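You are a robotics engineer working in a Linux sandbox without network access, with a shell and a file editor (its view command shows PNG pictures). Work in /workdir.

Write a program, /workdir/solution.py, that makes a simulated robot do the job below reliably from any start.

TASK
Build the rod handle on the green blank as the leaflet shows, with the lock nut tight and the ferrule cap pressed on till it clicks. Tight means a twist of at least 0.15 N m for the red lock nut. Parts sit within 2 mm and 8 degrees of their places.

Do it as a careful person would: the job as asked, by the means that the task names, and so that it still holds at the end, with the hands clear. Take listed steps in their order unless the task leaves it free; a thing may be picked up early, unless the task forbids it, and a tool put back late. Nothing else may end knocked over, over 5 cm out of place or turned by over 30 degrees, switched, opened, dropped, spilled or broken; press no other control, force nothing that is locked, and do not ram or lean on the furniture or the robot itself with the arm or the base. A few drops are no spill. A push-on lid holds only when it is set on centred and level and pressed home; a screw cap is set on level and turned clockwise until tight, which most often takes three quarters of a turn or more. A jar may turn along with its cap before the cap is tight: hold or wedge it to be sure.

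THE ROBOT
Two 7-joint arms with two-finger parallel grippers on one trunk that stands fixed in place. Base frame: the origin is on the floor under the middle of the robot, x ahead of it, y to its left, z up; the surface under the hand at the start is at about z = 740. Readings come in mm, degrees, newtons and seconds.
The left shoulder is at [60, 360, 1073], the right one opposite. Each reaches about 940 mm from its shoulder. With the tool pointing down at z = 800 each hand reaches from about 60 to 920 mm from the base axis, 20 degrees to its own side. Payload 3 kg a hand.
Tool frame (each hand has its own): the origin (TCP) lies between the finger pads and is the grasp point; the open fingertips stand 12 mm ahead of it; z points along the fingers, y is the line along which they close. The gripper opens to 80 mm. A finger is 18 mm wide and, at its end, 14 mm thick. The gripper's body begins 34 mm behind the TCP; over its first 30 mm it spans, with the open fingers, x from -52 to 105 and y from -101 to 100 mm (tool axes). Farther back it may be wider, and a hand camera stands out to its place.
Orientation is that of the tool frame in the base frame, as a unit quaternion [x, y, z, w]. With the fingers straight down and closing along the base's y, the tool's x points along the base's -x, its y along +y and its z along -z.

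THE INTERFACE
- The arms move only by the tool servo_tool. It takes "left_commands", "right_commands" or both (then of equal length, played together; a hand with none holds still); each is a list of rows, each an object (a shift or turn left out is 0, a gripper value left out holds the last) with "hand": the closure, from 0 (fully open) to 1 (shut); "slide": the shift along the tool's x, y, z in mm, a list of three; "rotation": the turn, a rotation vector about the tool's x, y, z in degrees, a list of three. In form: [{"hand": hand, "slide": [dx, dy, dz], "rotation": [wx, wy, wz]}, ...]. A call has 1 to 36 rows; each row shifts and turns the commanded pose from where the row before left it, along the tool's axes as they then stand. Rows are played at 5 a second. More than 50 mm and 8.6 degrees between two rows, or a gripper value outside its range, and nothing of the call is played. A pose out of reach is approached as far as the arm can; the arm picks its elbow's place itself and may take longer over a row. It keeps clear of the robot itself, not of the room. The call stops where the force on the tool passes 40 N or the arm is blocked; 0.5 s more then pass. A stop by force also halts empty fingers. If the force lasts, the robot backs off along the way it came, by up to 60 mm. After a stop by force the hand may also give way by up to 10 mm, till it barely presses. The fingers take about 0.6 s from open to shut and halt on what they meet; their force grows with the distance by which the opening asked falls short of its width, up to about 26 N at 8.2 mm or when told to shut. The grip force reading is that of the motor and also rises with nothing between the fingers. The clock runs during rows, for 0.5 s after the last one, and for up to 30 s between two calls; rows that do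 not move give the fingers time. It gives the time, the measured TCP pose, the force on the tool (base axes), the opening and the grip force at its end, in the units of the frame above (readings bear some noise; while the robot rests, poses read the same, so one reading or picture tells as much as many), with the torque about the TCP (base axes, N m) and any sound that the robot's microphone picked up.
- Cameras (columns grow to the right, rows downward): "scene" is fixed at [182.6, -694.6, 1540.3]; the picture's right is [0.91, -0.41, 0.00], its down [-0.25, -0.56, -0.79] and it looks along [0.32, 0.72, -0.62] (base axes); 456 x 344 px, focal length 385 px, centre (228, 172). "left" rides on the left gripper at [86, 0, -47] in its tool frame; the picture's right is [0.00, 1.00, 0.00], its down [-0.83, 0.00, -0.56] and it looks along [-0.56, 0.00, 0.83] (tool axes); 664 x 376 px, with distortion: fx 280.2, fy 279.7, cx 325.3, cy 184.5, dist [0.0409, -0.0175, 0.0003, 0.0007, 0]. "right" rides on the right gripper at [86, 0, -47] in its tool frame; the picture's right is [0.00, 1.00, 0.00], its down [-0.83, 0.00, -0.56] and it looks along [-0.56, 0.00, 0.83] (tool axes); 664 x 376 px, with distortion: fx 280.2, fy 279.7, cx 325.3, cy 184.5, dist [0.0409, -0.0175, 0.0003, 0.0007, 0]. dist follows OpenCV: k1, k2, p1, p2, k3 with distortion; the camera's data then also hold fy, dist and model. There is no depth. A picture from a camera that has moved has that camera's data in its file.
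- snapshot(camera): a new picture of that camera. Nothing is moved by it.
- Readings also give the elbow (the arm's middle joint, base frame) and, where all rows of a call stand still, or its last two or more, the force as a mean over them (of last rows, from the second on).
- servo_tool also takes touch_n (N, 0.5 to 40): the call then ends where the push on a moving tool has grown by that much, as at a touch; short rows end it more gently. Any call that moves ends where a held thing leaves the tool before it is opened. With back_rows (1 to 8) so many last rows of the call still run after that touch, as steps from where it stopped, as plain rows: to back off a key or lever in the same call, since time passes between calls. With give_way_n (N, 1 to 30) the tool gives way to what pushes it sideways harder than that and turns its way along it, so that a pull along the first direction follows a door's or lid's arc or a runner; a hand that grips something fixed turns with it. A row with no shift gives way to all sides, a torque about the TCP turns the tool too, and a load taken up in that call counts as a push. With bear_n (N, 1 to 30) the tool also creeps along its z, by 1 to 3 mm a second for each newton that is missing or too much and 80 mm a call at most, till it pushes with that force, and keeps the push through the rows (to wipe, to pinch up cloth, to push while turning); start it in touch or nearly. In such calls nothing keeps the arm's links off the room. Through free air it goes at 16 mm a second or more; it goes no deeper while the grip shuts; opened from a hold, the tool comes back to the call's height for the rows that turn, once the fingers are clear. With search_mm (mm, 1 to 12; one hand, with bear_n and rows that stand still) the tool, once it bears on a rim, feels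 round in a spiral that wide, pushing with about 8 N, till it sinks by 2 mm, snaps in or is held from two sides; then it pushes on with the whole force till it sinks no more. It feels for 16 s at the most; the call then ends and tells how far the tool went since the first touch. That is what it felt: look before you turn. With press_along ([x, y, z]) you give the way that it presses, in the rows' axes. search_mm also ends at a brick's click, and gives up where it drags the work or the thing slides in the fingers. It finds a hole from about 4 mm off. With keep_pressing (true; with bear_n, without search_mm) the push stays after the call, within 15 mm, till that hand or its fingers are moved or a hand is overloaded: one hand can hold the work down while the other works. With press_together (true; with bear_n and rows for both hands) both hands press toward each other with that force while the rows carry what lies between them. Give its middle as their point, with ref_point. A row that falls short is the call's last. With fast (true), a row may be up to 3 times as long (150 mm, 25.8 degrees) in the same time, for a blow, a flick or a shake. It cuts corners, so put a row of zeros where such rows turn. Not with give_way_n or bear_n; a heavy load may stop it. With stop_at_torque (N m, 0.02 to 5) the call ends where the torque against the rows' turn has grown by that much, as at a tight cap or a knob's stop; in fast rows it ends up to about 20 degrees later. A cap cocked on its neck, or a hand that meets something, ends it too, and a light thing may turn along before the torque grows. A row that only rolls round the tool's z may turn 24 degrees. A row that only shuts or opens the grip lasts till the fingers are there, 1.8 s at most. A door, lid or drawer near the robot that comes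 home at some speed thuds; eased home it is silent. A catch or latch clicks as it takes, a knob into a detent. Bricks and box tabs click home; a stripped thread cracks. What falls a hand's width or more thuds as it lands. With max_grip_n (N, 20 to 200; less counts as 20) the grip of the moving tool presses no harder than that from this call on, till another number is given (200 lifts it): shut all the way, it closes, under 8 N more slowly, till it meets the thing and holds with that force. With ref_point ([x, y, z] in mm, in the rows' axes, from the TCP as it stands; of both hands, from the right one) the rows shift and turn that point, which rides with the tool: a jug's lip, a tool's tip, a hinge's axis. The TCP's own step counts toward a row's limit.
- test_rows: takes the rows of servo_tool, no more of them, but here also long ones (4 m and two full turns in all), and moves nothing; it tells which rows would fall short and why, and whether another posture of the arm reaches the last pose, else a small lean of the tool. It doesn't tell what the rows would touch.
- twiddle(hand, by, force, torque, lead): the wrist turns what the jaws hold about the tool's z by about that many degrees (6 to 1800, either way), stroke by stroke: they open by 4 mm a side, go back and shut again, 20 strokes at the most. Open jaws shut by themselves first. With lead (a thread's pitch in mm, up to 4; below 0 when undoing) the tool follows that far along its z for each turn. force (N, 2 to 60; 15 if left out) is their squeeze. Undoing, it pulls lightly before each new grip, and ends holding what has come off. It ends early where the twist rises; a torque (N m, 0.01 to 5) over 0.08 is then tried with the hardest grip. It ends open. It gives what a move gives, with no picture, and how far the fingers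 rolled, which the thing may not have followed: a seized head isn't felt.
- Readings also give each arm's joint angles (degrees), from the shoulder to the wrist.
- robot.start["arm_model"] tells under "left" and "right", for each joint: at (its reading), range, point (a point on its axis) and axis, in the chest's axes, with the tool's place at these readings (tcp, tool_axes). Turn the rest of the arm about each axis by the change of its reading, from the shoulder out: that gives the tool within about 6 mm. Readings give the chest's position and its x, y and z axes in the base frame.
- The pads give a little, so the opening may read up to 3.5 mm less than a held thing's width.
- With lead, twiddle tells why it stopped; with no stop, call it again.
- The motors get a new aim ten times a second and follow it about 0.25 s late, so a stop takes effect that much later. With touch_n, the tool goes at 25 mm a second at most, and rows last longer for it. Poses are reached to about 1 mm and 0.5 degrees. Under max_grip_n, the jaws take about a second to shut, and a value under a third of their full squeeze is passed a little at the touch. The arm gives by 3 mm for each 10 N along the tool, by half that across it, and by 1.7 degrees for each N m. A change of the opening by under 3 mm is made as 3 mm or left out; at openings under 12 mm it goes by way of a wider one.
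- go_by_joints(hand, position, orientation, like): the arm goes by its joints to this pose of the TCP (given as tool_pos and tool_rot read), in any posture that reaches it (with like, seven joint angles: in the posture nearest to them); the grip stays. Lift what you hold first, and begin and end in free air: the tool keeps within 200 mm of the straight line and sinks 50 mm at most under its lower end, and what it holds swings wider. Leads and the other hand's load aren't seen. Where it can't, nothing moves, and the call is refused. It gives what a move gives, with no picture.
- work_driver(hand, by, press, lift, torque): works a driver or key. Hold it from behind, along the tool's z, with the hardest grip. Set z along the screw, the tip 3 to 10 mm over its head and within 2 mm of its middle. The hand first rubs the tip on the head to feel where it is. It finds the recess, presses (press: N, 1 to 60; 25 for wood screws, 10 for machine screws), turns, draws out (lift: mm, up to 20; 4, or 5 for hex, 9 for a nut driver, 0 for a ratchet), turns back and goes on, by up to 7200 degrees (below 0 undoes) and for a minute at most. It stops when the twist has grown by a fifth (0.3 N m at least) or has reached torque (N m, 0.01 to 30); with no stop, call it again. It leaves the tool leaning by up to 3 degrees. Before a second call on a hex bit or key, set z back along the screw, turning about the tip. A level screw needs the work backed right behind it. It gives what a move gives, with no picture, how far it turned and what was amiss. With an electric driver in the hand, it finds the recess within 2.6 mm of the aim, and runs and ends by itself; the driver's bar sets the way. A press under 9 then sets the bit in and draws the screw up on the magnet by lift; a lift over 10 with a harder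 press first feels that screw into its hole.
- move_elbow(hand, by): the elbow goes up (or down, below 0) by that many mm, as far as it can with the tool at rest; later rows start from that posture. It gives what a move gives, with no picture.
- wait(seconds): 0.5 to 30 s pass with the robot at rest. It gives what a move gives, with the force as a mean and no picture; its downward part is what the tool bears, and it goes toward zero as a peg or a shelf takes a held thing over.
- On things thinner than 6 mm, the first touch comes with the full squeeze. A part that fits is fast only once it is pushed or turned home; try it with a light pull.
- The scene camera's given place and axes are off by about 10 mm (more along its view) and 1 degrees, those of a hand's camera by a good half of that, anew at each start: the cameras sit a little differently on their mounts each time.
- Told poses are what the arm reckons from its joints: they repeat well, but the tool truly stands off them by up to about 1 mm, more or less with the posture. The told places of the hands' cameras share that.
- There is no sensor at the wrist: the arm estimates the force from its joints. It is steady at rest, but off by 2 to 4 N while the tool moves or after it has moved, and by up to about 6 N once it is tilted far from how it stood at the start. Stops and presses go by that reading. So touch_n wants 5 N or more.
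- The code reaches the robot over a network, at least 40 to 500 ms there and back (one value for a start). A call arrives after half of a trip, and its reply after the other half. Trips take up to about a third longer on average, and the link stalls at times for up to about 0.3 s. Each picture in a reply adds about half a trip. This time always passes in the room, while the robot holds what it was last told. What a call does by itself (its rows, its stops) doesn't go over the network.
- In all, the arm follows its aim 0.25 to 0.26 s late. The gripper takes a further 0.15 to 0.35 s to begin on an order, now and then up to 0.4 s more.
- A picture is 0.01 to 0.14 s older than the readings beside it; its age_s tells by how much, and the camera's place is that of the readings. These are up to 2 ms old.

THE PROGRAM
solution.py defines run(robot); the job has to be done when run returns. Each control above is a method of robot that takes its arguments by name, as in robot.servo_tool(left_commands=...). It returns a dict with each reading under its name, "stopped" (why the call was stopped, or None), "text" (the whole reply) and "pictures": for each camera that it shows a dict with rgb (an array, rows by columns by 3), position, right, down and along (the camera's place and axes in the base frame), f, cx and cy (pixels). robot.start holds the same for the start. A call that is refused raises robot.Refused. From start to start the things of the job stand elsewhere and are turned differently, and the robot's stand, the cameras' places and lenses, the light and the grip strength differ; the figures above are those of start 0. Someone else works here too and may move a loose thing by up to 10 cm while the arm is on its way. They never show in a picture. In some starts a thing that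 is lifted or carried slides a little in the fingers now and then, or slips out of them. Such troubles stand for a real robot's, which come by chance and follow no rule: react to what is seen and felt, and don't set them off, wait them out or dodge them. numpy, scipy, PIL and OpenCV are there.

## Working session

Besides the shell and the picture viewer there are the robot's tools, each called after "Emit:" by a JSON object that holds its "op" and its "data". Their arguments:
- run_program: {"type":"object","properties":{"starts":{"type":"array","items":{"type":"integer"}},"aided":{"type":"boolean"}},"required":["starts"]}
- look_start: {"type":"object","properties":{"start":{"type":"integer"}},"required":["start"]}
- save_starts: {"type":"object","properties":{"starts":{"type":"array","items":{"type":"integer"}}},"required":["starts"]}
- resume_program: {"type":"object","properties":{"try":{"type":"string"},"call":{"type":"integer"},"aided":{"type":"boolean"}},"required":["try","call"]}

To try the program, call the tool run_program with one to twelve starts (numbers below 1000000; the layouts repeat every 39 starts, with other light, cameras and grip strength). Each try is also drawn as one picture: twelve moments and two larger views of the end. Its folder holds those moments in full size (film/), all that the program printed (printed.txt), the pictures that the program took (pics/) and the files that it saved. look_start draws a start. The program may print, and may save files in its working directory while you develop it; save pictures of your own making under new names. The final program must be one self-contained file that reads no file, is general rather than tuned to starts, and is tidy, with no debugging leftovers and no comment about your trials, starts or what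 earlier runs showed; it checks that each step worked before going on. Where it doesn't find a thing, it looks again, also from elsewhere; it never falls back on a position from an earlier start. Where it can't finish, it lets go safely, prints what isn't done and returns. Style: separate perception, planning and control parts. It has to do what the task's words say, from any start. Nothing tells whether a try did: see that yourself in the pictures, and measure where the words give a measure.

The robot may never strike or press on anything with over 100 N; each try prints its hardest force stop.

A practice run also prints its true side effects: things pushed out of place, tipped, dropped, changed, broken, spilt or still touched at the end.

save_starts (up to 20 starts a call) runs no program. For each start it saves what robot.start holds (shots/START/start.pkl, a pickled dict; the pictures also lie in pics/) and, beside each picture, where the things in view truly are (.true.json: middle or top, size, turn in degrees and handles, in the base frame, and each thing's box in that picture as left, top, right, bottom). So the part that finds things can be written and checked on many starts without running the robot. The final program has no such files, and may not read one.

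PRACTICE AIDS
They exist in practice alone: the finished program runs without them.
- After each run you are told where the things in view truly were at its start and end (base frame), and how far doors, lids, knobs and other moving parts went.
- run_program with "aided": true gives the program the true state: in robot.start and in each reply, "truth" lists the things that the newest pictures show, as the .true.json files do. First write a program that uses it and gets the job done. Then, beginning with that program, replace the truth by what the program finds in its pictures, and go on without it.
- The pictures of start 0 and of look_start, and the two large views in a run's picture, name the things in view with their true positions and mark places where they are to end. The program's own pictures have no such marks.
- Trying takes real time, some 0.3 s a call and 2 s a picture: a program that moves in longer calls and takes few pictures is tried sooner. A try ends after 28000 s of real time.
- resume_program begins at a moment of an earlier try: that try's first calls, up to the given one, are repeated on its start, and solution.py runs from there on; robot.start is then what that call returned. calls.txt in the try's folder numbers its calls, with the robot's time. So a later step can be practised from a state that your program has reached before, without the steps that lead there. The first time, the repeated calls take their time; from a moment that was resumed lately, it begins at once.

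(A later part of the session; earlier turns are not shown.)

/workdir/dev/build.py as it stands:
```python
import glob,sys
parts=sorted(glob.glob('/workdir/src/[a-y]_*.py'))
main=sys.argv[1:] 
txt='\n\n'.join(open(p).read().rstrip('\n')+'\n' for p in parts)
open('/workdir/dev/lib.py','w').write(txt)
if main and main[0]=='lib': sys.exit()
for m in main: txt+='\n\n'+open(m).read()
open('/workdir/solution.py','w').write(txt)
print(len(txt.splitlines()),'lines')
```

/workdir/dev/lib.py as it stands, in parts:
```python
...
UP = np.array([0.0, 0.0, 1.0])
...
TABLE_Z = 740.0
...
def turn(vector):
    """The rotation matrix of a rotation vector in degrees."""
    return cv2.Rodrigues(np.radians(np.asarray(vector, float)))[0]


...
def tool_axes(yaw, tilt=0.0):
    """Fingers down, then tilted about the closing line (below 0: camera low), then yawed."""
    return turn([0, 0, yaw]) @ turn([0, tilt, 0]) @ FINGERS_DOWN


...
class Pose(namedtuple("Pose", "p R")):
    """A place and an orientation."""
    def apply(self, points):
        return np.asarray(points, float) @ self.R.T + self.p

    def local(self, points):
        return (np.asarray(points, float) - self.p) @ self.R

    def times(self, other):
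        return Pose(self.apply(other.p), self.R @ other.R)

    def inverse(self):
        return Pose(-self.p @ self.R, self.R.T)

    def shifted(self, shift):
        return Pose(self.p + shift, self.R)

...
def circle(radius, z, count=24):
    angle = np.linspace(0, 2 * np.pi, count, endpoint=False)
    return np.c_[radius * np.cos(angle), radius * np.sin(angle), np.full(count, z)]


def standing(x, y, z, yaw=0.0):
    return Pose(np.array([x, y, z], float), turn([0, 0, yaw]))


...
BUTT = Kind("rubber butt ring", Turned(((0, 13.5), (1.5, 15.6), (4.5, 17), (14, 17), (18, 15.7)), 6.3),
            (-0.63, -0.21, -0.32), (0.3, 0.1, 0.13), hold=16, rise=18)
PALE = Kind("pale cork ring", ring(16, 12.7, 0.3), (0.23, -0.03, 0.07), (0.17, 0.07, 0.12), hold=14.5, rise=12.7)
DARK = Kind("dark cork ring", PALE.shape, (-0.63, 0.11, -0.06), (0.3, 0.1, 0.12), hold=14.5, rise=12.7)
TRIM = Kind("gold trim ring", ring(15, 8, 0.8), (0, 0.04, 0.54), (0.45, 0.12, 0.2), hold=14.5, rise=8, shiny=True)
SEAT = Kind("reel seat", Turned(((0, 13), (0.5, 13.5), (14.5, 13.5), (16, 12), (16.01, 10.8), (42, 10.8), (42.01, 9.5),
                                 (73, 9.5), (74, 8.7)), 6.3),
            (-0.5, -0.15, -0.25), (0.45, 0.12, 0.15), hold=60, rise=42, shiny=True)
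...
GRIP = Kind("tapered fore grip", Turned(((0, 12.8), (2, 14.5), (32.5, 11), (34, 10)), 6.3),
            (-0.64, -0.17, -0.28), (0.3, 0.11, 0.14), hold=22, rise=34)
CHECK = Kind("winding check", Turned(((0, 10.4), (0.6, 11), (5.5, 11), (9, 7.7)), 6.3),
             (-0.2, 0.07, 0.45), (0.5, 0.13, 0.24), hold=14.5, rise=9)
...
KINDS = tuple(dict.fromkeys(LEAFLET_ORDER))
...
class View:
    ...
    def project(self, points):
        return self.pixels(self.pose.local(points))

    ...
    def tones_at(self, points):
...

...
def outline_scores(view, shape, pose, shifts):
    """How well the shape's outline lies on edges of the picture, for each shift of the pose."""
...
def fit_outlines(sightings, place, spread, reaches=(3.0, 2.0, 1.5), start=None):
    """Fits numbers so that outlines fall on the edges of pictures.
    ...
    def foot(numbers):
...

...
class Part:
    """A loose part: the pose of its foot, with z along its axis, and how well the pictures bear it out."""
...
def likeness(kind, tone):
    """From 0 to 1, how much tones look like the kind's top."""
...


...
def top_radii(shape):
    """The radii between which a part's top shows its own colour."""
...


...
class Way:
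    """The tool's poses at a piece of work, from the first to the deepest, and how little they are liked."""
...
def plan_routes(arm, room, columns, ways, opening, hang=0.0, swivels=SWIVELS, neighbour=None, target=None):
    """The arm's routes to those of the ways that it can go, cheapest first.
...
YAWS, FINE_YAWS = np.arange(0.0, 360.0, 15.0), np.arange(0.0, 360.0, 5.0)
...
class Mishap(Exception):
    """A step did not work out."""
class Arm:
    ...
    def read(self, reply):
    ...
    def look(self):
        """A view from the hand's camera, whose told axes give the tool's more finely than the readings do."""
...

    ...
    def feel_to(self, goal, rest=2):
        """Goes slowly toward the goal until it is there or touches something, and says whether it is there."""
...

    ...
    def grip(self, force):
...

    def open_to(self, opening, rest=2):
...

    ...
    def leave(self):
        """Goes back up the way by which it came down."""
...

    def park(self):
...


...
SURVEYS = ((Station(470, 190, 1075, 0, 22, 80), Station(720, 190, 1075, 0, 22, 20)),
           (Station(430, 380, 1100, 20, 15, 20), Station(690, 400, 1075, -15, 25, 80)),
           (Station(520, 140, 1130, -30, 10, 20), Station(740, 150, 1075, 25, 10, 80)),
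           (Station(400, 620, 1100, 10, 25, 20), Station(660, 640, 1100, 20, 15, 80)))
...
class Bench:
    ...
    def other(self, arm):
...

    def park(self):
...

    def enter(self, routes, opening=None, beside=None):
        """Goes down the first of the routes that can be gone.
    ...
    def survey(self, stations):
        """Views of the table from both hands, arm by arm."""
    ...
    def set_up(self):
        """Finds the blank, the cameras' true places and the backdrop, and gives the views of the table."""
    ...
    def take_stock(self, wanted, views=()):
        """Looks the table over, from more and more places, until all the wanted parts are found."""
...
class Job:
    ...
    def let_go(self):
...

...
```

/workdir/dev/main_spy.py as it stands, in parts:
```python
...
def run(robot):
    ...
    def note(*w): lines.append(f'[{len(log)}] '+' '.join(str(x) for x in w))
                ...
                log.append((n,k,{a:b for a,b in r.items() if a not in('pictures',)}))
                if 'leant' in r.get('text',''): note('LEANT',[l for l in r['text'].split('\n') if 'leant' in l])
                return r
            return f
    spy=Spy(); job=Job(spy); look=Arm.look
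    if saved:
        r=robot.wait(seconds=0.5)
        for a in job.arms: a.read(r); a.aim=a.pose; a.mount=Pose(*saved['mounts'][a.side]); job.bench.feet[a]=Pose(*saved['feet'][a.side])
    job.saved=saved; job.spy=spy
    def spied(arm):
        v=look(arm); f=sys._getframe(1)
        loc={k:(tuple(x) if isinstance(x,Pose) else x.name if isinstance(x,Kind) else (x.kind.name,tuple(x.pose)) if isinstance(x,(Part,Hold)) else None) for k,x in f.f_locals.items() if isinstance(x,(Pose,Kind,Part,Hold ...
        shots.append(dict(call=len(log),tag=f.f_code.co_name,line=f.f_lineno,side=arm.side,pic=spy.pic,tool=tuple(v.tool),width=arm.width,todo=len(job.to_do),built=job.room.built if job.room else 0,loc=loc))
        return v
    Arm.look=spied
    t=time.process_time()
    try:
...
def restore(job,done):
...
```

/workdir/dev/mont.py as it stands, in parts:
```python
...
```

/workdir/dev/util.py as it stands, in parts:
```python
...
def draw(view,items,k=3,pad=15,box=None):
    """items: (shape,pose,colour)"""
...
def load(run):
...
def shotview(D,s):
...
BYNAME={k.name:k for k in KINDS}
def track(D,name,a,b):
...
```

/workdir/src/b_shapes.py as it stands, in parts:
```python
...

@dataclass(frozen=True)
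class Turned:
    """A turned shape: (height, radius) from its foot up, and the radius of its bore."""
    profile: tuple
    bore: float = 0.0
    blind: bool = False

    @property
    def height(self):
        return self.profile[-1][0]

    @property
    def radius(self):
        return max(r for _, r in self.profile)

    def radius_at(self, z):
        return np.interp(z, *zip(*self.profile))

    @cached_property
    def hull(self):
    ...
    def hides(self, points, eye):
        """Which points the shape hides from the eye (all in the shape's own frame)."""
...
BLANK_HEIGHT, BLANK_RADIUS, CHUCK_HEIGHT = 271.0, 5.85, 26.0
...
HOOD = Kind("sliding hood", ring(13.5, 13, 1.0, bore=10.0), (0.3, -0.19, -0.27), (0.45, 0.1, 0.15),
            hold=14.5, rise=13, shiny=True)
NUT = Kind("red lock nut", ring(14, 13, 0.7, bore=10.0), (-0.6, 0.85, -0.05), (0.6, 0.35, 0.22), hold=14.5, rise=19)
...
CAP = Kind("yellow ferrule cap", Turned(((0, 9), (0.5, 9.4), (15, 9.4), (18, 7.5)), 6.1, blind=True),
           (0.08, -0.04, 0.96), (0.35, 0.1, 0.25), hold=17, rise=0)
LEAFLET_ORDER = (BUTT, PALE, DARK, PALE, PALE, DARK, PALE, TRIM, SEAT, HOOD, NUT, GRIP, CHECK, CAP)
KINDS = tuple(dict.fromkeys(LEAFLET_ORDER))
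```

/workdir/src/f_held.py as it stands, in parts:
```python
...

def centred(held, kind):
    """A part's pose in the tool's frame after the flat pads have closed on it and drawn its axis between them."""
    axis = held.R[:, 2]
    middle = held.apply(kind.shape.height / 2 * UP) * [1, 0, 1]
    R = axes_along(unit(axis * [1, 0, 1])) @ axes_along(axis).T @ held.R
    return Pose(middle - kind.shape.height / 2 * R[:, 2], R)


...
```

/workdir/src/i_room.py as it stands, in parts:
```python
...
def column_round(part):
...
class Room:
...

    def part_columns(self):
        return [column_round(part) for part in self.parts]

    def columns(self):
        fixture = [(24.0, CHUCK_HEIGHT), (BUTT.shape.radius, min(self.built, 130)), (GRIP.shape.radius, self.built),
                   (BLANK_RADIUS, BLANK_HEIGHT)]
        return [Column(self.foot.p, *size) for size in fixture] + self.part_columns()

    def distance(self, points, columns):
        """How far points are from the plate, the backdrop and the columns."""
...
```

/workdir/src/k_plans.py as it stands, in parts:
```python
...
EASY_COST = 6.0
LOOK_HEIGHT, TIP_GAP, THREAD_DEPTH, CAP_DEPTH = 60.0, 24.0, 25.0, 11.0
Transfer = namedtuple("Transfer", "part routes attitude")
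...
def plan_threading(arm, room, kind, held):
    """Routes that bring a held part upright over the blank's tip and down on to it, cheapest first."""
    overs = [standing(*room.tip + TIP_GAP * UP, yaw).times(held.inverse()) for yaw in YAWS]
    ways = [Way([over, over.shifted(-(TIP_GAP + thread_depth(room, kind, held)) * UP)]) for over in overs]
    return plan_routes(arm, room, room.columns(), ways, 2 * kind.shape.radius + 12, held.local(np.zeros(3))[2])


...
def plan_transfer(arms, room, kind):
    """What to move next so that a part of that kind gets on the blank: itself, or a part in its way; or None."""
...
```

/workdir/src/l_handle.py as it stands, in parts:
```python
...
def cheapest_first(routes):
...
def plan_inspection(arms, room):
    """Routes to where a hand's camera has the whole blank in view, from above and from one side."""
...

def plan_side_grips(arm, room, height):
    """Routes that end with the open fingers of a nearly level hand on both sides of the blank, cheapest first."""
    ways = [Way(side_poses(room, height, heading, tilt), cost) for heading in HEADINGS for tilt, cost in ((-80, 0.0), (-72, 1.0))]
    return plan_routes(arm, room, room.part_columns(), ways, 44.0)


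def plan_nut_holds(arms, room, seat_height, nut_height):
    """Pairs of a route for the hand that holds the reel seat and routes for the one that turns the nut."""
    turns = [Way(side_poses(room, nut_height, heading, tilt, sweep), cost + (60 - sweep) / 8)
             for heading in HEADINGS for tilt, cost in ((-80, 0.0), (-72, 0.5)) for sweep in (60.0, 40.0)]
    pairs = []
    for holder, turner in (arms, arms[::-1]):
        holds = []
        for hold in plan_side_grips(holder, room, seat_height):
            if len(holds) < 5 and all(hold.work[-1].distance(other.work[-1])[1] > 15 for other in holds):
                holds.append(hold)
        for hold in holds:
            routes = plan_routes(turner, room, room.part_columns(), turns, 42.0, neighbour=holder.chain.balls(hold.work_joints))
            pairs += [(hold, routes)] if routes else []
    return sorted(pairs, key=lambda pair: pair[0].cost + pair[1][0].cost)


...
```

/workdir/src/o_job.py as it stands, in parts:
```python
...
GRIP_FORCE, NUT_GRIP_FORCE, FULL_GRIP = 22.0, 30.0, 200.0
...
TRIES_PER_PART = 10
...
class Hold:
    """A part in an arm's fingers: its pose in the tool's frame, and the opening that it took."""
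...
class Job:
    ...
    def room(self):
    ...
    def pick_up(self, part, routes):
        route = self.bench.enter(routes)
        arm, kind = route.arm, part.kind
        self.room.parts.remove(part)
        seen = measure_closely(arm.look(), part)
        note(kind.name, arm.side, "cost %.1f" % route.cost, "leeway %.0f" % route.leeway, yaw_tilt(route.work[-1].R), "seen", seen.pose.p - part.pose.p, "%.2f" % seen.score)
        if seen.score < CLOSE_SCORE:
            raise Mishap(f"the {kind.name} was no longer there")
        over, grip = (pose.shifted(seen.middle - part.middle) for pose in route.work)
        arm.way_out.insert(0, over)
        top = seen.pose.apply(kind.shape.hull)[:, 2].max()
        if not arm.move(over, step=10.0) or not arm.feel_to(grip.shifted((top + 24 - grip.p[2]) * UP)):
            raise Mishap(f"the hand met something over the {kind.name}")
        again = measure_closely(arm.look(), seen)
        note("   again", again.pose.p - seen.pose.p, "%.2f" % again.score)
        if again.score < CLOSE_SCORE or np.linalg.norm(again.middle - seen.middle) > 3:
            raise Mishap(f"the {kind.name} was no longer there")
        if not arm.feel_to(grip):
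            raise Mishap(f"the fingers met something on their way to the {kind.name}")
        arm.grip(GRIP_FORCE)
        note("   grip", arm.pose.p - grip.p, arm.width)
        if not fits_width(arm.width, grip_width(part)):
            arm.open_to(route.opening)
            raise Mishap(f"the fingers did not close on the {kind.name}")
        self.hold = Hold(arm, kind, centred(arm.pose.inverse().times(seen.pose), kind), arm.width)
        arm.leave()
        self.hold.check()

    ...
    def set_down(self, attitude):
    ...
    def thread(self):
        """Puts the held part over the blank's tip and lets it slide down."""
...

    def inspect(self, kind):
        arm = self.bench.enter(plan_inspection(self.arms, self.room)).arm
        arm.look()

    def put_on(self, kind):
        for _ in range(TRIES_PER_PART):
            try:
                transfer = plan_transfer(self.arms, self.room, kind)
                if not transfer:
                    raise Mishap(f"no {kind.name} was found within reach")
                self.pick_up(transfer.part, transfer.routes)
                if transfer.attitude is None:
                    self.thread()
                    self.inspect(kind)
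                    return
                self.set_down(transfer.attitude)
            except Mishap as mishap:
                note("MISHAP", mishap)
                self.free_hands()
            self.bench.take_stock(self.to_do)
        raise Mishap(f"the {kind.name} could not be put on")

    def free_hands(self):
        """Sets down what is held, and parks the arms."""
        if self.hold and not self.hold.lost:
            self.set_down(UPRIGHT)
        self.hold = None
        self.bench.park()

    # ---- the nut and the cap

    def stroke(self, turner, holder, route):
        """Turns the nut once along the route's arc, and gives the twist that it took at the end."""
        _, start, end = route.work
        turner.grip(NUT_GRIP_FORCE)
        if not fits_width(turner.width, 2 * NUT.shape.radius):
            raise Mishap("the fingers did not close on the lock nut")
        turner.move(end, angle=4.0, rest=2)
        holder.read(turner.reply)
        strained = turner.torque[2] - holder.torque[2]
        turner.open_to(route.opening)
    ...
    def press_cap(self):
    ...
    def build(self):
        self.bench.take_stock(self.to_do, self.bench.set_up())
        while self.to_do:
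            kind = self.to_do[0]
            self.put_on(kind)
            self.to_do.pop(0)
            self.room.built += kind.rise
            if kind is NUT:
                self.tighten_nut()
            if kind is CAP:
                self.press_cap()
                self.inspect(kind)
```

```bash
cd /workdir; cat > /tmp/a.py <<'E'
from util import *
D=load('/workdir/runs/021_start21'); n=0
S=[s for s in D['shots'] if s['tag']=='inspect']
for s in S[9:11]:
    v=shotview(D,s); kind=BYNAME[s['loc']['kind']]; foot=Pose(*D['feet'][s['side']])
    pose=foot.shifted(s['built']*UP)
    uv=v.project(pose.apply(kind.shape.height/2*UP)).astype(int)
    x0,y0=max(uv[0]-60,0),min(max(uv[1]-50,0),256)
    cv2.imwrite(f'/tmp/t{n:02d}.png',draw(v,[(kind.shape,pose,(0,255,0))],5,box=(x0,y0,x0+120,y0+120))); n+=1
track(D,'hood',S[8]['call'],S[10]['call'])
E
rm -f /tmp/t??.png; dev/py /tmp/a.py; grep -A6 "sliding hood" runs/021_start21/notes.txt; python3 dev/mont.py /tmp/t??.png -c 5 -k 1
```

```text
219 servo_tool 506.2 [([756.0, 11.0, 747.0], 0)]  
228 servo_tool 527.2 [([756.0, 12.0, 747.0], 0)]  
229 servo_tool 530.4 [([728.0, 24.0, 1084.0], 0)]  
230 go_by_joints 532.7 [([615.0, -79.0, 1084.0], 0)]  
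231 servo_tool 536.2 [([615.0, -79.0, 1041.0], 0)]  
233 servo_tool 539.0 [([615.0, -80.0, 1027.0], 0)]  
234 servo_tool 542.4 [([615.0, -80.0, 978.0], 0)]  
235 servo_tool 544.5 [([615.0, -80.0, 916.0], 0)]  
[223] sliding hood left cost 1.3 leeway 21 (-15, 0) seen [ 0.8 -0.2  0. ] 0.76
[226]    again [ 0.5 -0.1  0. ] 0.66
[228]    grip [ 0.2  0.3 -0.1] 25.9
[232]    sag -0.5 tip [0.3 0.  0. ]
[234]    down [ -0.2  -0.1 -38.9] 25.9
[244] red lock nut right cost 0.2 leeway 31 (0, 0) seen [-0.7  0.2  0. ] 0.81
[247]    again [ 0.3 -0.4  0. ] 0.84
```

View /tmp/m.png

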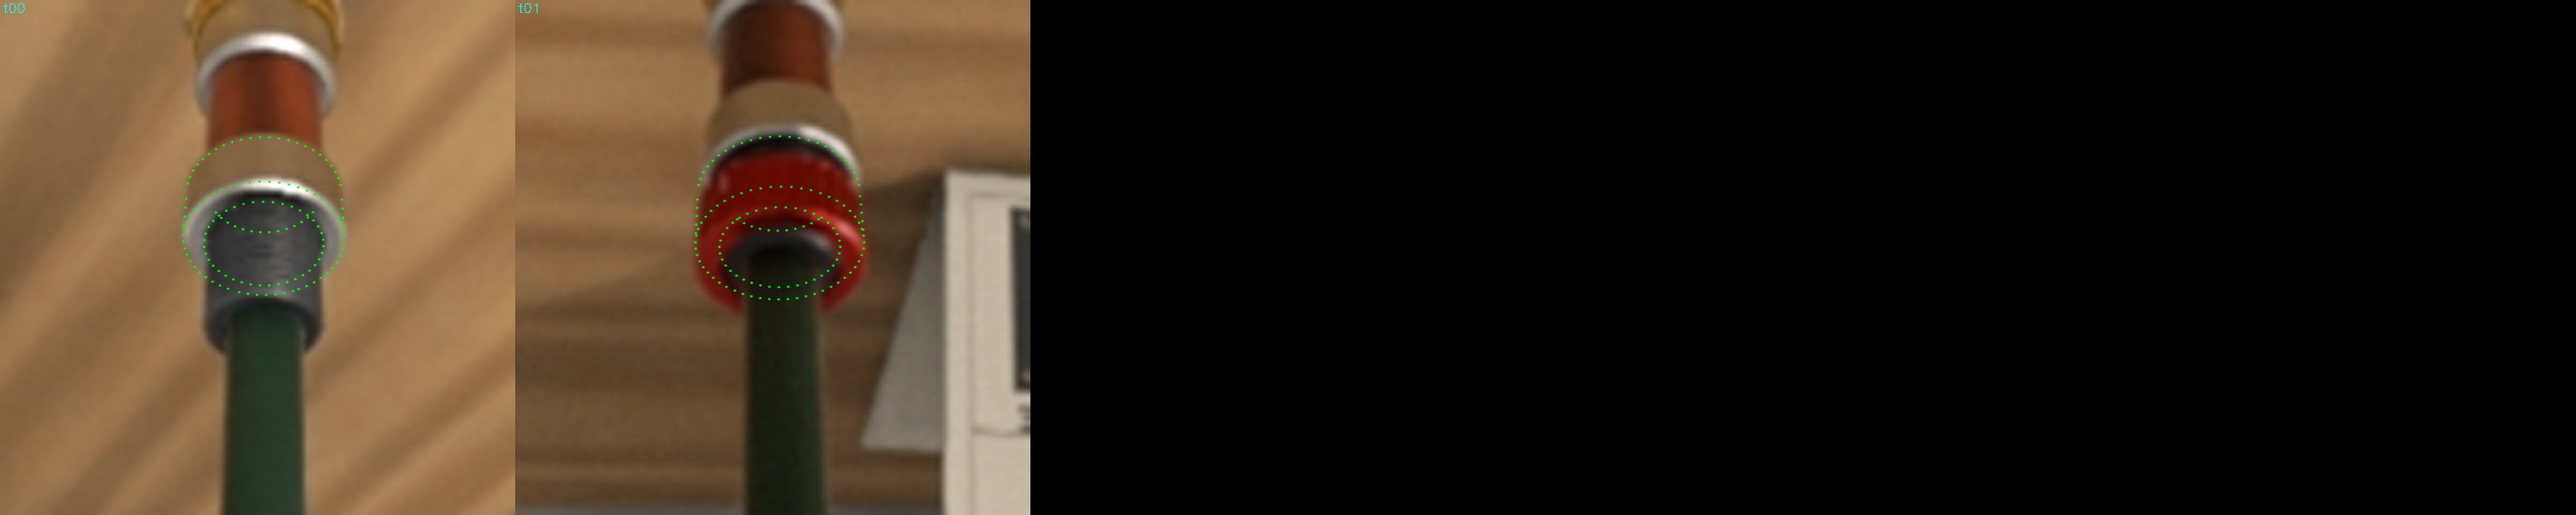

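```bash
cd /workdir; sed -i 's/021_start21/021_start26/' /tmp/a.py; rm -f /tmp/t??.png; dev/py /tmp/a.py; grep -A6 "sliding hood" runs/021_start26/notes.txt; python3 dev/mont.py /tmp/t??.png -c 2 -k 1
```

```text
208 servo_tool 424.7 [([498.0, -37.0, 747.0], 0)]  
217 servo_tool 441.8 [([497.0, -36.0, 1085.0], 0)]  
218 go_by_joints 443.8 [([614.0, 69.0, 1085.0], 0)]  
219 servo_tool 447.8 [([615.0, 71.0, 1042.0], 0)]  
221 servo_tool 450.0 [([615.0, 71.0, 1028.0], 0)]  
222 servo_tool 453.1 [([614.0, 71.0, 978.0], 0)]  
223 servo_tool 455.2 [([614.0, 71.0, 942.0], 15)]  
243 servo_tool 493.4 [([615.0, 70.0, 916.0], 0)]  
[211] sliding hood left cost 0.1 leeway 36 (-75, 0) seen [ 0.4 -0.9  0. ] 0.67
[214]    again [-0.1 -0.   0. ] 0.73
[216]    grip [ 0.  -0.  -0.5] 26.3
[220]    sag 0.0 tip [-0.1 -0.   0. ]
[222]    down [ -0.2   0.5 -39.2] 26.3
[231] red lock nut left cost 0.3 leeway 52 (-60, 0) seen [0.4 0.1 0. ] 0.90
[234]    again [ 0.3 -0.4  0. ] 0.87
```

View /tmp/m.png

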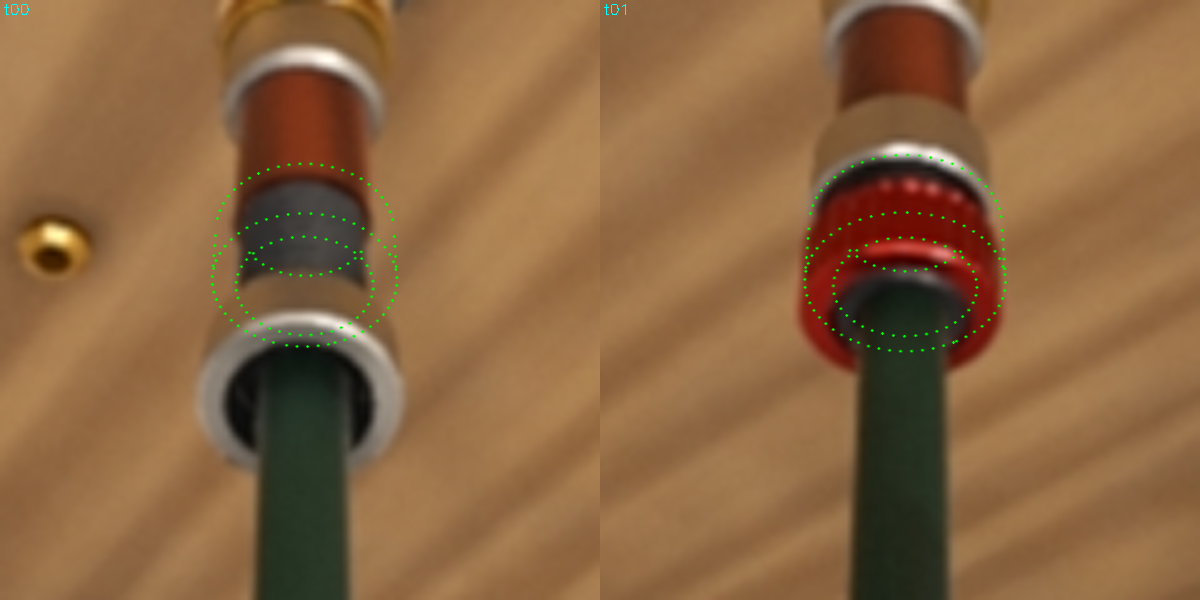

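```bash
cd /workdir; cat >> src/f_held.py <<'E'


def threaded_score(view, kind, pose):
    """How well the view bears out a part on the blank at about that pose, by its outline and its colour."""
    shape = Threaded(kind.shape)
    shift, support = fit_outlines([(view, shape)], lambda n, *_: view.pose.inverse().times(pose.shifted(n)),
                                  [0.5, 0.5, 1.0], (2.5, 1.5))
    top = np.vstack([circle(radius, kind.shape.height) for radius in top_radii(kind.shape)])
    top = top[shape.shows(top, pose.local(view.pose.p))]
    colour = np.mean(likeness(kind, view.tones_at(pose.shifted(shift).apply(top))))
    return max(support[0] + 0.4 * colour, 0.75 * colour)


def find_on_blank(view, kind, place):
    """How far over its place on the blank a part sits, level or cocked; None if the view doesn't show it."""
    if threaded_score(view, kind, place) > THREADED_SCORE:
        return 0.0
    middle, trials = kind.shape.height / 2 * UP, []
    lifts = np.arange(5.0, TABLE_Z + BLANK_HEIGHT - place.p[2])
    for lean in (np.zeros(3), *circle(15, 0, 6)):
        pose = place.times(Pose(middle - turn(lean) @ middle, turn(lean)))
        lift = lifts[outline_scores(view, Threaded(kind.shape), pose, lifts[:, None] * UP).argmax()]
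        trials.append((threaded_score(view, kind, pose.shifted(lift * UP)), lift))
    score, lift = max(trials)
    return lift if score > THREADED_SCORE + 0.1 else None
E
python3 - <<'E'
def sub(path,old,new,count=1):
    t=open(path).read(); assert old in t,(path,old); open(path,'w').write(t.replace(old,new,count))
sub('src/f_held.py','''

def centred(''','''
THREADED_SCORE = 0.54


def centred(''')
sub('src/b_shapes.py','''@dataclass(frozen=True)
class Pads:''','''@dataclass(frozen=True)
class Threaded:
    """A part on the blank, where its bore is filled and some of it is hidden."""
    shape: Turned

    def shows(self, points, eye):
        if self.shape.blind:
            return np.ones(len(points), bool)
        filling = Turned(((0, self.shape.bore), (self.shape.height + 50, self.shape.bore)))
        return (np.hypot(points[:, 0], points[:, 1]) > self.shape.bore + 0.5) & ~filling.hides(points, eye)

    def outline(self, eye):
        points, directions = self.shape.outline(eye)
        shows = self.shows(points, eye)
        return points[shows], directions[shows]


@dataclass(frozen=True)
class Pads:''')
sub('src/b_shapes.py','''KINDS = tuple(dict.fromkeys(LEAFLET_ORDER))''','''KINDS = tuple(dict.fromkeys(LEAFLET_ORDER))
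NUT_TRAVEL, CAP_DEPTH = 6.0, 11.0  # how far the loose nut rests over its seat, and how deep the loose cap sits''')
sub('src/k_plans.py','LOOK_HEIGHT, TIP_GAP, THREAD_DEPTH, CAP_DEPTH = 60.0, 24.0, 25.0, 11.0','LOOK_HEIGHT, TIP_GAP, THREAD_DEPTH = 60.0, 24.0, 25.0')
t=open('src/l_handle.py').read().replace('room.part_columns()','room.columns()')
t=t.replace('''def plan_side_grips(arm, room, height):''','''def plan_side_grips(arms, room, height):''').replace('''    return plan_routes(arm, room, room.columns(), ways, 44.0)''','''    return cheapest_first(route for arm in arms for route in plan_routes(arm, room, room.columns(), ways, 46.0))''').replace('plan_side_grips(holder,','plan_side_grips([holder],')
open('src/l_handle.py','w').write(t)
sub('src/i_room.py','''    def part_columns(self):
        return [column_round(part) for part in self.parts]

''','''    def resting_height(self, kind):
        """The height over the table at which the foot of the next part comes to rest on the blank."""
        return {CAP: BLANK_HEIGHT - CAP_DEPTH, NUT: self.built + NUT_TRAVEL}.get(kind, self.built)

''')
sub('src/i_room.py','+ self.part_columns()','+ [column_round(part) for part in self.parts]')
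o='src/o_job.py'
t=open(o).read()
i=t.index('    def inspect('); j=t.index('    def free_hands(')
t=t[:i]+'''    def inspect(self, kind):
        """Looks at the blank, from up to three sides, and tells how far over its place the part sits, or None."""
        routes = plan_inspection(self.arms, self.room)
        for _ in range(3):
            route = self.bench.enter(routes)
            place = self.bench.feet[route.arm].shifted(self.room.resting_height(kind) * UP)
            lift = find_on_blank(route.arm.look(), kind, place)
            note("   inspect", lift)
            routes = [other for other in routes if other.work[0].distance(route.work[0])[1] > 50]
            if lift is not None or not routes:
                break
        return lift

    def ease_down(self, kind, lift):
        """Takes a part that hangs on the blank by its sides, and lowers it until it is free."""
        height = self.room.resting_height(kind) + lift + kind.shape.height / 2
        route = self.bench.enter(plan_side_grips(self.arms, self.room, height))
        arm = route.arm
        if arm.feel_to(route.work[1]):
            arm.grip(GRIP_FORCE)
            done = arm.feel_to(route.work[1].shifted(-min(lift, 15) * UP))
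            note("   ease", arm.width, done, arm.pose.p - route.work[1].p)
            arm.open_to(route.opening)

    def sits(self, kind):
        """Whether a part of that kind is at its place on the blank; one that hangs higher up is eased down first."""
        for _ in range(4):
            lift = self.inspect(kind)
            if not lift:
                return lift is not None
            self.ease_down(kind, lift)
        raise Mishap(f"the {kind.name} is stuck on the blank")

    def advance(self, kind):
        """Makes the next move toward having a part of that kind on the blank, and says whether it is there now."""
        lacking = sum(part.kind is kind for part in self.room.parts) < self.to_do.count(kind)
        if lacking and self.sits(kind):
            return True
        transfer = plan_transfer(self.arms, self.room, kind)
        if not transfer:
            raise Mishap(f"no {kind.name} was found within reach")
        self.pick_up(transfer.part, transfer.routes)
        if transfer.attitude is not None:
            self.set_down(transfer.attitude)
            return False
        self.thread()
        return self.sits(kind)

    def put_on(self, kind):
        for _ in range(TRIES_PER_PART):
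            try:
                if self.advance(kind):
                    return
            except Mishap as mishap:
                note("MISHAP", mishap)
                self.free_hands()
            self.bench.take_stock(self.to_do)
        raise Mishap(f"the {kind.name} could not be put on")

'''+t[j:]
t=t.replace('''        self.room.parts.remove(part)
''','''        self.room.parts.remove(part)
        self.room.failed_grips.append(route.work[-1])
''').replace('''        self.hold = Hold(arm, kind, centred''','''        self.room.failed_grips.pop()
        self.hold = Hold(arm, kind, centred''')
t=t.replace('''                self.press_cap()
                self.inspect(kind)''','''                self.press_cap()''')
open(o,'w').write(t)
E
cat > dev/w_x.py <<'E'
RESUME='/workdir/runs/021_start26/spy.pkl'
def work(job):
    restore(job,9)
    job.bench.take_stock(job.to_do[1:])
    note(job.sits(HOOD))
    job.bench.park()
E
python3 dev/build.py dev/main_spy.py dev/w_x.py; sed -n 221,230p runs/021_start26/calls.txt
```

```text
1849 lines
221 450.0 s servo_tool
222 453.1 s servo_tool
223 455.2 s servo_tool
224 457.2 s servo_tool
225 458.6 s go_by_joints
226 460.7 s servo_tool
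227 460.9 s snapshot
228 463.1 s servo_tool
229 465.2 s go_by_joints
230 469.8 s servo_tool
```

Emit:
{"op": "resume_program", "data": {"try": "021_start26", "call": 228, "aided": true}}

```text
start 26: the program ran to its end; ended at 516 s after 26 calls; force stops 0; side effects: none; picture: runs/022_start26/film.png
truly, at the start (base frame, mm): rubber butt ring middle [613.0, 262.0, 749.0], turned 125.0 degrees; pale cork ring middle [374.0, 263.0, 746.0], turned 152.0 degrees; dark cork ring middle [469.0, 230.0, 746.0], turned -165.0 degrees; pale cork ring middle [703.0, -10.0, 746.0], turned 15.0 degrees; pale cork ring middle [473.0, 310.0, 746.0], turned -6.0 degrees; dark cork ring middle [500.0, 165.0, 746.0], turned 86.0 degrees; pale cork ring middle [788.0, 5.0, 746.0], turned 98.0 degrees; gold trim ring middle [545.0, 235.0, 744.0], turned -84.0 degrees; reel seat middle [535.0, 83.0, 777.0], turned 135.0 degrees; sliding hood middle [498.0, -37.0, 747.0], turned 170.0 degrees; tapered fore grip middle [711.0, 241.0, 757.0], turned -45.0 degrees; winding check middle [624.0, -106.0, 744.0], turned 133.0 degrees; red lock nut middle [510.0, -182.0, 746.0], turned -102.0 degrees; yellow ferrule cap middle [699.0, 76.0, 749.0], turned 80.0 degrees
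truly, at the end (base frame, mm): rubber butt ring middle [615.0, 70.0, 775.0], turned 110.0 degrees; pale cork ring middle [615.0, 70.0, 828.0], turned 104.0 degrees; dark cork ring middle [615.0, 70.0, 803.0], turned 146.0 degrees; pale cork ring middle [615.0, 70.0, 815.0], turned 12.0 degrees; pale cork ring middle [615.0, 70.0, 790.0], turned 9.0 degrees; dark cork ring middle [615.0, 70.0, 841.0], turned 78.0 degrees; pale cork ring middle [615.0, 70.0, 853.0], turned 125.0 degrees; gold trim ring middle [615.0, 70.0, 863.0], turned -114.0 degrees; reel seat middle [615.0, 70.0, 904.0], turned 121.0 degrees; sliding hood middle [615.0, 69.0, 916.0], turned -176.0 degrees; tapered fore grip middle [711.0, 241.0, 757.0], turned -45.0 degrees; winding check middle [624.0, -106.0, 744.0], turned 133.0 degrees; red lock nut middle [510.0, -182.0, 746.0], turned -102.0 degrees; yellow ferrule cap middle [699.0, 76.0, 749.0], turned 80.0 degrees
left 5 calls 25 pics 6 cpu 2 touches 0 []
```

```bash
cd /workdir; cat runs/022_start26/notes.txt
```

```text
[8] parts 4 of 4 []
[11]    inspect 24.0
[17]    ease 26.3 True [  0.2  -0.2 -14.5]
[23]    inspect 0.0
[23] True
```

```bash
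cd /workdir; cat > dev/w_drop.py <<'E'
def truth_now(job):
    return [t for t in job.arms[0].reply.get('truth',[])]
def drop(job,kind,rng,height,tilts):
    tr=plan_transfer(job.arms,job.room,kind)
    if not tr or tr.attitude is not None: return
    job.pick_up(tr.part,tr.routes); arm=job.hold.arm
    for _ in range(6):
        spot=np.array([rng.uniform(470,680),arm.sign*rng.uniform(120,430),TABLE_Z+height])
        tilt=rng.uniform(*tilts)
        routes=plan_routes(arm,job.room,job.room.columns(),[Way([Pose(spot,tool_axes(y,tilt))],rng.uniform(0,3)) for y in YAWS],50.0,70.0)
        routes=[r for r in routes if r.leeway>25]
        if routes:
            job.bench.enter(routes,opening=0.0); break
    job.let_go(); arm.leave()
def close_looks(job,rng):
    seen={}
    for n,k,r in job.log[-30:]:
        pass
def work(job):
    rng=np.random.default_rng(int(abs(job.arms[0].pose.p).sum()*10))
    job.bench.take_stock(job.to_do,job.bench.set_up())
    for kind in (PALE,DARK,HOOD,NUT,TRIM,CHECK,BUTT,CAP,GRIP,SEAT):
        try: drop(job,kind,rng,rng.uniform(85,130),(70,100) if kind.shape.reversible else (60,135))
        except Mishap as m: note('MISHAP',m); job.hold=None; job.bench.park()
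    job.bench.park(); job.spy.wait(seconds=10)
    things={}
    for st in SURVEYS:
        job.bench.survey(st)
    for n,k,r in job.log[-32:]:
        for t in r.get('truth',[]): things[t['name'],round(t['centre'][0]/15),round(t['centre'][1]/15)]=t
    job.room.parts=[Part({k.name:k for k in KINDS}[t['name']],standing(*t['centre'][:2],TABLE_Z)) for t in things.values() if t['name']!='leaflet' and t['centre'][2]>700]
    note([(t['name'][-9:],t['centre'],t['tilt'],t['yaw']) for t in things.values() if t['tilt']>5])
    for t in things.values():
        if t['name']=='leaflet' or t['centre'][2]<700 or (t['tilt']<5 and 'cork' in t['name']): continue
        c=np.array(t['centre']); 
        for rep in range(2):
            ways=[Way([Pose(np.array([c[0],c[1],TABLE_Z+(120 if t['size'][2]>60 else 76)]),tool_axes(y,tl))],rng.uniform(0,3)) for y in YAWS for tl in ((0,),(-20,20,40))[rep]]
            routes=cheapest_first(r for a in job.arms for r in plan_routes(a,job.room,job.room.columns(),ways,46.0) if r.leeway>20)
            if routes:
                arm=job.bench.enter(routes).arm; place=standing(*c); arm.look()
    job.bench.park()
E
sed -i 's/job.saved=saved; job.spy=spy/job.saved=saved; job.spy=spy; job.log=log/' dev/main_spy.py; python3 dev/build.py dev/main_spy.py dev/w_drop.py
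```

```text
1884 lines
```

Emit:
{"op": "run_program", "data": {"starts": [40,43,50,57,62,69], "aided": true}}

```text
start 40: the program ran to its end; ended at 591 s after 272 calls; force stops 0; side effects: rh cork2 on the floor; picture: runs/023_start40/film.png
truly, at the start (base frame, mm): rubber butt ring middle [636.0, 23.0, 749.0], turned 65.0 degrees; pale cork ring middle [519.0, -95.0, 746.0], turned -16.0 degrees; dark cork ring middle [524.0, 28.0, 746.0], turned 153.0 degrees; pale cork ring middle [392.0, -11.0, 746.0], turned 24.0 degrees; pale cork ring middle [688.0, -50.0, 746.0], turned 78.0 degrees; dark cork ring middle [427.0, -142.0, 746.0], turned 30.0 degrees; pale cork ring middle [748.0, -167.0, 746.0], turned 55.0 degrees; gold trim ring middle [538.0, -247.0, 744.0], turned -148.0 degrees; reel seat middle [531.0, -356.0, 777.0], turned 106.0 degrees; sliding hood middle [611.0, -60.0, 747.0], turned 116.0 degrees; tapered fore grip middle [478.0, -443.0, 757.0], turned -155.0 degrees; winding check middle [698.0, -241.0, 744.0], turned 40.0 degrees; red lock nut middle [742.0, -83.0, 746.0], turned -178.0 degrees; yellow ferrule cap middle [560.0, -440.0, 749.0], turned 36.0 degrees
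truly, at the end (base frame, mm): rubber butt ring middle [558.0, -372.0, 749.0], turned -43.0 degrees; pale cork ring middle [610.0, -332.0, 756.0], turned -150.0 degrees; pale cork ring middle [392.0, -11.0, 746.0], turned 24.0 degrees; pale cork ring middle [688.0, -50.0, 746.0], turned 78.0 degrees; dark cork ring middle [427.0, -142.0, 746.0], turned 30.0 degrees; pale cork ring middle [748.0, -167.0, 746.0], turned 55.0 degrees; gold trim ring middle [570.0, -230.0, 763.0], turned 75.0 degrees; reel seat middle [442.0, -365.0, 752.0], turned -95.0 degrees; sliding hood middle [444.0, -270.0, 747.0], turned 70.0 degrees; tapered fore grip middle [486.0, -311.0, 753.0], turned 75.0 degrees; winding check middle [673.0, -322.0, 744.0], turned -40.0 degrees; red lock nut middle [494.0, -266.0, 754.0], turned 77.0 degrees; yellow ferrule cap middle [413.0, -340.0, 749.0], turned 28.0 degrees
left 14 calls 260 pics 64 cpu 22 touches 0 ['[74] route failed [  45.3   42.6  -39.5   60.9   25.4   84.4 -123.6] [-21.   32.1   1.5  74.   48.4 126.4  50.', '[74] route failed [  45.3   42.6  -39.5   60.9   25.4   84.4 -123.6] [  6.3  38.3 -40.5  71.7  64.9 138.6  42.', '[74] route failed [  45.3   42.6  -39.5   60.9   25.4   84.4 -123.6] [-50.9  39.4  45.9  76.4  31.  115.9  62.', '[74] route failed [  45.3   42.6  -39.5   60.9   25.4   84.4 -123.6] [-22.4  22.2   0.4  89.9  54.7 113.3  53.']

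start 43: the program ran to its end; ended at 408 s after 187 calls; force stops 0; side effects: none; picture: runs/023_start43/film.png
truly, at the start (base frame, mm): rubber butt ring middle [820.0, -48.0, 749.0], turned 76.0 degrees; pale cork ring middle [550.0, -188.0, 746.0], turned -60.0 degrees; dark cork ring middle [624.0, 244.0, 746.0], turned 110.0 degrees; pale cork ring middle [615.0, -18.0, 746.0], turned 19.0 degrees; pale cork ring middle [789.0, 203.0, 746.0], turned -45.0 degrees; dark cork ring middle [646.0, 79.0, 746.0], turned 17.0 degrees; pale cork ring middle [582.0, 48.0, 746.0], turned -17.0 degrees; gold trim ring middle [744.0, 69.0, 744.0], turned -61.0 degrees; reel seat middle [752.0, -483.0, 777.0], turned 61.0 degrees; sliding hood middle [758.0, -197.0, 747.0], turned -31.0 degrees; tapered fore grip middle [840.0, -378.0, 757.0], turned -57.0 degrees; winding check middle [780.0, -299.0, 744.0], turned -135.0 degrees; red lock nut middle [549.0, -129.0, 746.0], turned 8.0 degrees; yellow ferrule cap middle [590.0, -362.0, 749.0], turned -126.0 degrees
truly, at the end (base frame, mm): 
left 14 calls 187 pics 46 cpu 18 touches 0 []

start 50: the program ran to its end; ended at 426 s after 186 calls; force stops 0; side effects: none; picture: runs/023_start50/film.png
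truly, at the start (base frame, mm): rubber butt ring middle [390.0, -304.0, 749.0], turned -73.0 degrees; pale cork ring middle [714.0, 102.0, 746.0], turned -112.0 degrees; dark cork ring middle [769.0, -58.0, 746.0], turned -36.0 degrees; pale cork ring middle [628.0, -62.0, 746.0], turned -140.0 degrees; pale cork ring middle [519.0, -186.0, 746.0], turned 110.0 degrees; dark cork ring middle [753.0, 8.0, 746.0], turned 28.0 degrees; pale cork ring middle [792.0, -201.0, 746.0], turned 109.0 degrees; gold trim ring middle [528.0, -385.0, 744.0], turned 148.0 degrees; reel seat middle [513.0, -280.0, 777.0], turned 153.0 degrees; sliding hood middle [858.0, -237.0, 747.0], turned 21.0 degrees; tapered fore grip middle [636.0, -325.0, 757.0], turned 73.0 degrees; winding check middle [781.0, -559.0, 744.0], turned -24.0 degrees; red lock nut middle [708.0, -397.0, 746.0], turned 169.0 degrees; yellow ferrule cap middle [786.0, -253.0, 749.0], turned -79.0 degrees; leaflet middle [934.0, 20.0, 873.0], turned -90.0 degrees
truly, at the end (base frame, mm): 
left 14 calls 186 pics 46 cpu 17 touches 0 []

start 57: the program ran to its end; ended at 410 s after 189 calls; force stops 0; side effects: none; picture: runs/023_start57/film.png
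truly, at the start (base frame, mm): rubber butt ring middle [791.0, -167.0, 749.0], turned 46.0 degrees; pale cork ring middle [401.0, 56.0, 746.0], turned -81.0 degrees; dark cork ring middle [552.0, 149.0, 746.0], turned 142.0 degrees; pale cork ring middle [528.0, 283.0, 746.0], turned 56.0 degrees; pale cork ring middle [636.0, 23.0, 746.0], turned 36.0 degrees; dark cork ring middle [521.0, -120.0, 746.0], turned 136.0 degrees; pale cork ring middle [478.0, -46.0, 746.0], turned 157.0 degrees; gold trim ring middle [658.0, 254.0, 744.0], turned 147.0 degrees; reel seat middle [647.0, -236.0, 777.0], turned 5.0 degrees; sliding hood middle [469.0, 91.0, 747.0], turned -97.0 degrees; tapered fore grip middle [718.0, -211.0, 757.0], turned -130.0 degrees; winding check middle [521.0, -209.0, 744.0], turned -67.0 degrees; red lock nut middle [505.0, -265.0, 746.0], turned 127.0 degrees; yellow ferrule cap middle [475.0, -174.0, 749.0], turned 160.0 degrees
truly, at the end (base frame, mm): rubber butt ring middle [772.0, 73.0, 757.0], turned 84.0 degrees; pale cork ring middle [401.0, 56.0, 746.0], turned -81.0 degrees; dark cork ring middle [552.0, 149.0, 746.0], turned 142.0 degrees; pale cork ring middle [684.0, 472.0, 746.0], turned -11.0 degrees; pale cork ring middle [636.0, 23.0, 746.0], turned 36.0 degrees; dark cork ring middle [437.0, -276.0, 746.0], turned 76.0 degrees; pale cork ring middle [478.0, -46.0, 746.0], turned 157.0 degrees; gold trim ring middle [499.0, 116.0, 755.0], turned -45.0 degrees; reel seat middle [683.0, -399.0, 752.0], turned 47.0 degrees; sliding hood middle [500.0, 369.0, 746.0], turned -158.0 degrees; tapered fore grip middle [569.0, -409.0, 757.0], turned 125.0 degrees; winding check middle [517.0, -339.0, 744.0], turned 7.0 degrees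; red lock nut middle [529.0, -155.0, 746.0], turned -82.0 degrees; yellow ferrule cap middle [517.0, -192.0, 749.0], turned -2.0 degrees
left 14 calls 189 pics 46 cpu 18 touches 0 ['[131] MISHAP the left arm was stopped on its way up: stopped in row 11 (left hand): the held thing left the to', '[189] Traceback (most recent call last):\n  File "solution.py", line 1830, in run\n    work(job)\n    ~~~~^^^^^\n ']

start 62: the program ran to its end; ended at 431 s after 189 calls; force stops 0; side effects: none; picture: runs/023_start62/film.png
truly, at the start (base frame, mm): rubber butt ring middle [594.0, 343.0, 749.0], turned 23.0 degrees; pale cork ring middle [720.0, 128.0, 746.0], turned 141.0 degrees; dark cork ring middle [695.0, 41.0, 746.0], turned -158.0 degrees; pale cork ring middle [624.0, 259.0, 746.0], turned -55.0 degrees; pale cork ring middle [681.0, 390.0, 746.0], turned 172.0 degrees; dark cork ring middle [491.0, 238.0, 746.0], turned -86.0 degrees; pale cork ring middle [720.0, 282.0, 746.0], turned 20.0 degrees; gold trim ring middle [597.0, 444.0, 744.0], turned 0.0 degrees; reel seat middle [599.0, -4.0, 777.0], turned -162.0 degrees; sliding hood middle [567.0, 289.0, 747.0], turned 179.0 degrees; tapered fore grip middle [703.0, -221.0, 757.0], turned -111.0 degrees; winding check middle [463.0, -62.0, 744.0], turned 117.0 degrees; red lock nut middle [511.0, 35.0, 746.0], turned -61.0 degrees; yellow ferrule cap middle [491.0, -149.0, 749.0], turned -51.0 degrees
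truly, at the end (base frame, mm): rubber butt ring middle [599.0, 331.0, 749.0], turned 123.0 degrees; pale cork ring middle [720.0, 128.0, 746.0], turned 141.0 degrees; dark cork ring middle [695.0, 41.0, 746.0], turned -158.0 degrees; pale cork ring middle [681.0, 390.0, 746.0], turned 172.0 degrees; pale cork ring middle [720.0, 282.0, 746.0], turned 20.0 degrees; gold trim ring middle [351.0, 225.0, 744.0], turned 31.0 degrees; reel seat middle [548.0, -387.0, 752.0], turned -154.0 degrees; sliding hood middle [630.0, 263.0, 754.0], turned -30.0 degrees; tapered fore grip middle [564.0, -350.0, 753.0], turned -122.0 degrees; winding check middle [478.0, -182.0, 744.0], turned 78.0 degrees; red lock nut middle [699.0, 198.0, 746.0], turned -20.0 degrees; yellow ferrule cap middle [546.0, -180.0, 749.0], turned -5.0 degrees
left 14 calls 189 pics 46 cpu 16 touches 0 []

start 69: the program ran to its end; ended at 576 s after 246 calls; force stops 0; side effects: none; picture: runs/023_start69/film.png
truly, at the start (base frame, mm): rubber butt ring middle [626.0, 108.0, 749.0], turned 39.0 degrees; pale cork ring middle [674.0, 22.0, 746.0], turned 121.0 degrees; dark cork ring middle [634.0, -71.0, 746.0], turned -7.0 degrees; pale cork ring middle [447.0, -173.0, 746.0], turned 36.0 degrees; pale cork ring middle [514.0, -155.0, 746.0], turned 106.0 degrees; dark cork ring middle [513.0, 19.0, 746.0], turned 114.0 degrees; pale cork ring middle [583.0, -324.0, 746.0], turned 116.0 degrees; gold trim ring middle [436.0, 71.0, 744.0], turned -108.0 degrees; reel seat middle [659.0, -394.0, 777.0], turned 140.0 degrees; sliding hood middle [680.0, -324.0, 747.0], turned -66.0 degrees; tapered fore grip middle [515.0, -316.0, 757.0], turned 145.0 degrees;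 winding check middle [736.0, -376.0, 744.0], turned 77.0 degrees; red lock nut middle [763.0, -160.0, 746.0], turned 170.0 degrees; yellow ferrule cap middle [743.0, -248.0, 749.0], turned -4.0 degrees; leaflet middle [918.0, 43.0, 873.0], turned -91.0 degrees
truly, at the end (base frame, mm): rubber butt ring middle [563.0, -287.0, 757.0], turned 60.0 degrees; pale cork ring middle [674.0, 22.0, 746.0], turned 121.0 degrees; dark cork ring middle [634.0, -71.0, 746.0], turned -7.0 degrees; pale cork ring middle [447.0, -173.0, 746.0], turned 36.0 degrees; pale cork ring middle [517.0, -150.0, 746.0], turned 100.0 degrees; dark cork ring middle [585.0, -401.0, 756.0], turned -45.0 degrees; pale cork ring middle [629.0, -348.0, 746.0], turned -129.0 degrees; gold trim ring middle [635.0, -318.0, 744.0], turned -149.0 degrees; reel seat middle [649.0, -292.0, 752.0], turned -127.0 degrees; sliding hood middle [477.0, -406.0, 754.0], turned 165.0 degrees; tapered fore grip middle [429.0, -287.0, 757.0], turned 135.0 degrees; winding check middle [512.0, -323.0, 744.0], turned 13.0 degrees; red lock nut middle [491.0, -171.0, 746.0], turned 62.0 degrees; yellow ferrule cap middle [593.0, -222.0, 757.0], turned 67.0 degrees
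left 14 calls 246 pics 61 cpu 19 touches 0 ['[133] MISHAP the tapered fore grip was no longer there']
```

```bash
cd /workdir; for s in 40 43 50 57 62 69; do tail -n 8 runs/023_start$s/notes.txt | grep -v "cost\|again\|grip \[" | cut -c1-700; done; cat > /tmp/a.py <<'E'
from util import *
n=0
for st in (40,69):
    D=load(f'/workdir/runs/023_start{st}')
    S=[s for s in D['shots'] if s['tag']=='survey'][-16:]
    for s in (S[1],S[3]):
        cv2.imwrite(f'/tmp/t{n:02d}.png',s['pic']['rgb'][:,:,::-1]); n+=1
E
rm -f /tmp/t??.png; dev/py /tmp/a.py; python3 dev/mont.py /tmp/t??.png -c 2 -k 1.4
```

```text
[185] [('cork ring', [610.0, -332.0, 756.0], 90, -150.0), ('cork ring', [-1571.0, 3174.0, 16.0], 90, 58.0), ('trim ring', [570.0, -230.0, 763.0], 90, 75.0), ('reel seat', [696.0, -523.0, 752.0], 94, 34.0), ('fore grip', [486.0, -311.0, 753.0], 96, 75.0), (' lock nut', [494.0, -266.0, 754.0], 90, 77.0), ('reel seat', [442.0, -365.0, 752.0], 94, -95.0)]
[187] []
[186] []
  File "solution.py", line 1830, in run
    work(job)
    ~~~~^^^^^
  File "solution.py", line 1874, in work
    job.room.parts=[Part({k.name:k for k in KINDS}[t['name']],standing(*t['centre'][:2],TABLE_Z)) for t in things.values() if t['name']!='leaflet' and t['centre'][2]>700]
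                         ~~~~~~~~~~~~~~~~~~~~~~~~~^^^^^^^^^^^
KeyError: 'scrap tray'

[189] []
[133] MISHAP the tapered fore grip was no longer there
[178] [('butt ring', [563.0, -287.0, 757.0], 90, 60.0), ('cork ring', [585.0, -401.0, 756.0], 90, -45.0), ('cork ring', [629.0, -348.0, 746.0], 180, -129.0), ('reel seat', [649.0, -292.0, 752.0], 94, -127.0), ('ding hood', [477.0, -406.0, 754.0], 90, 165.0), ('ing check', [512.0, -323.0, 744.0], 180, 13.0), ('rrule cap', [593.0, -222.0, 757.0], 90, 67.0)]
```

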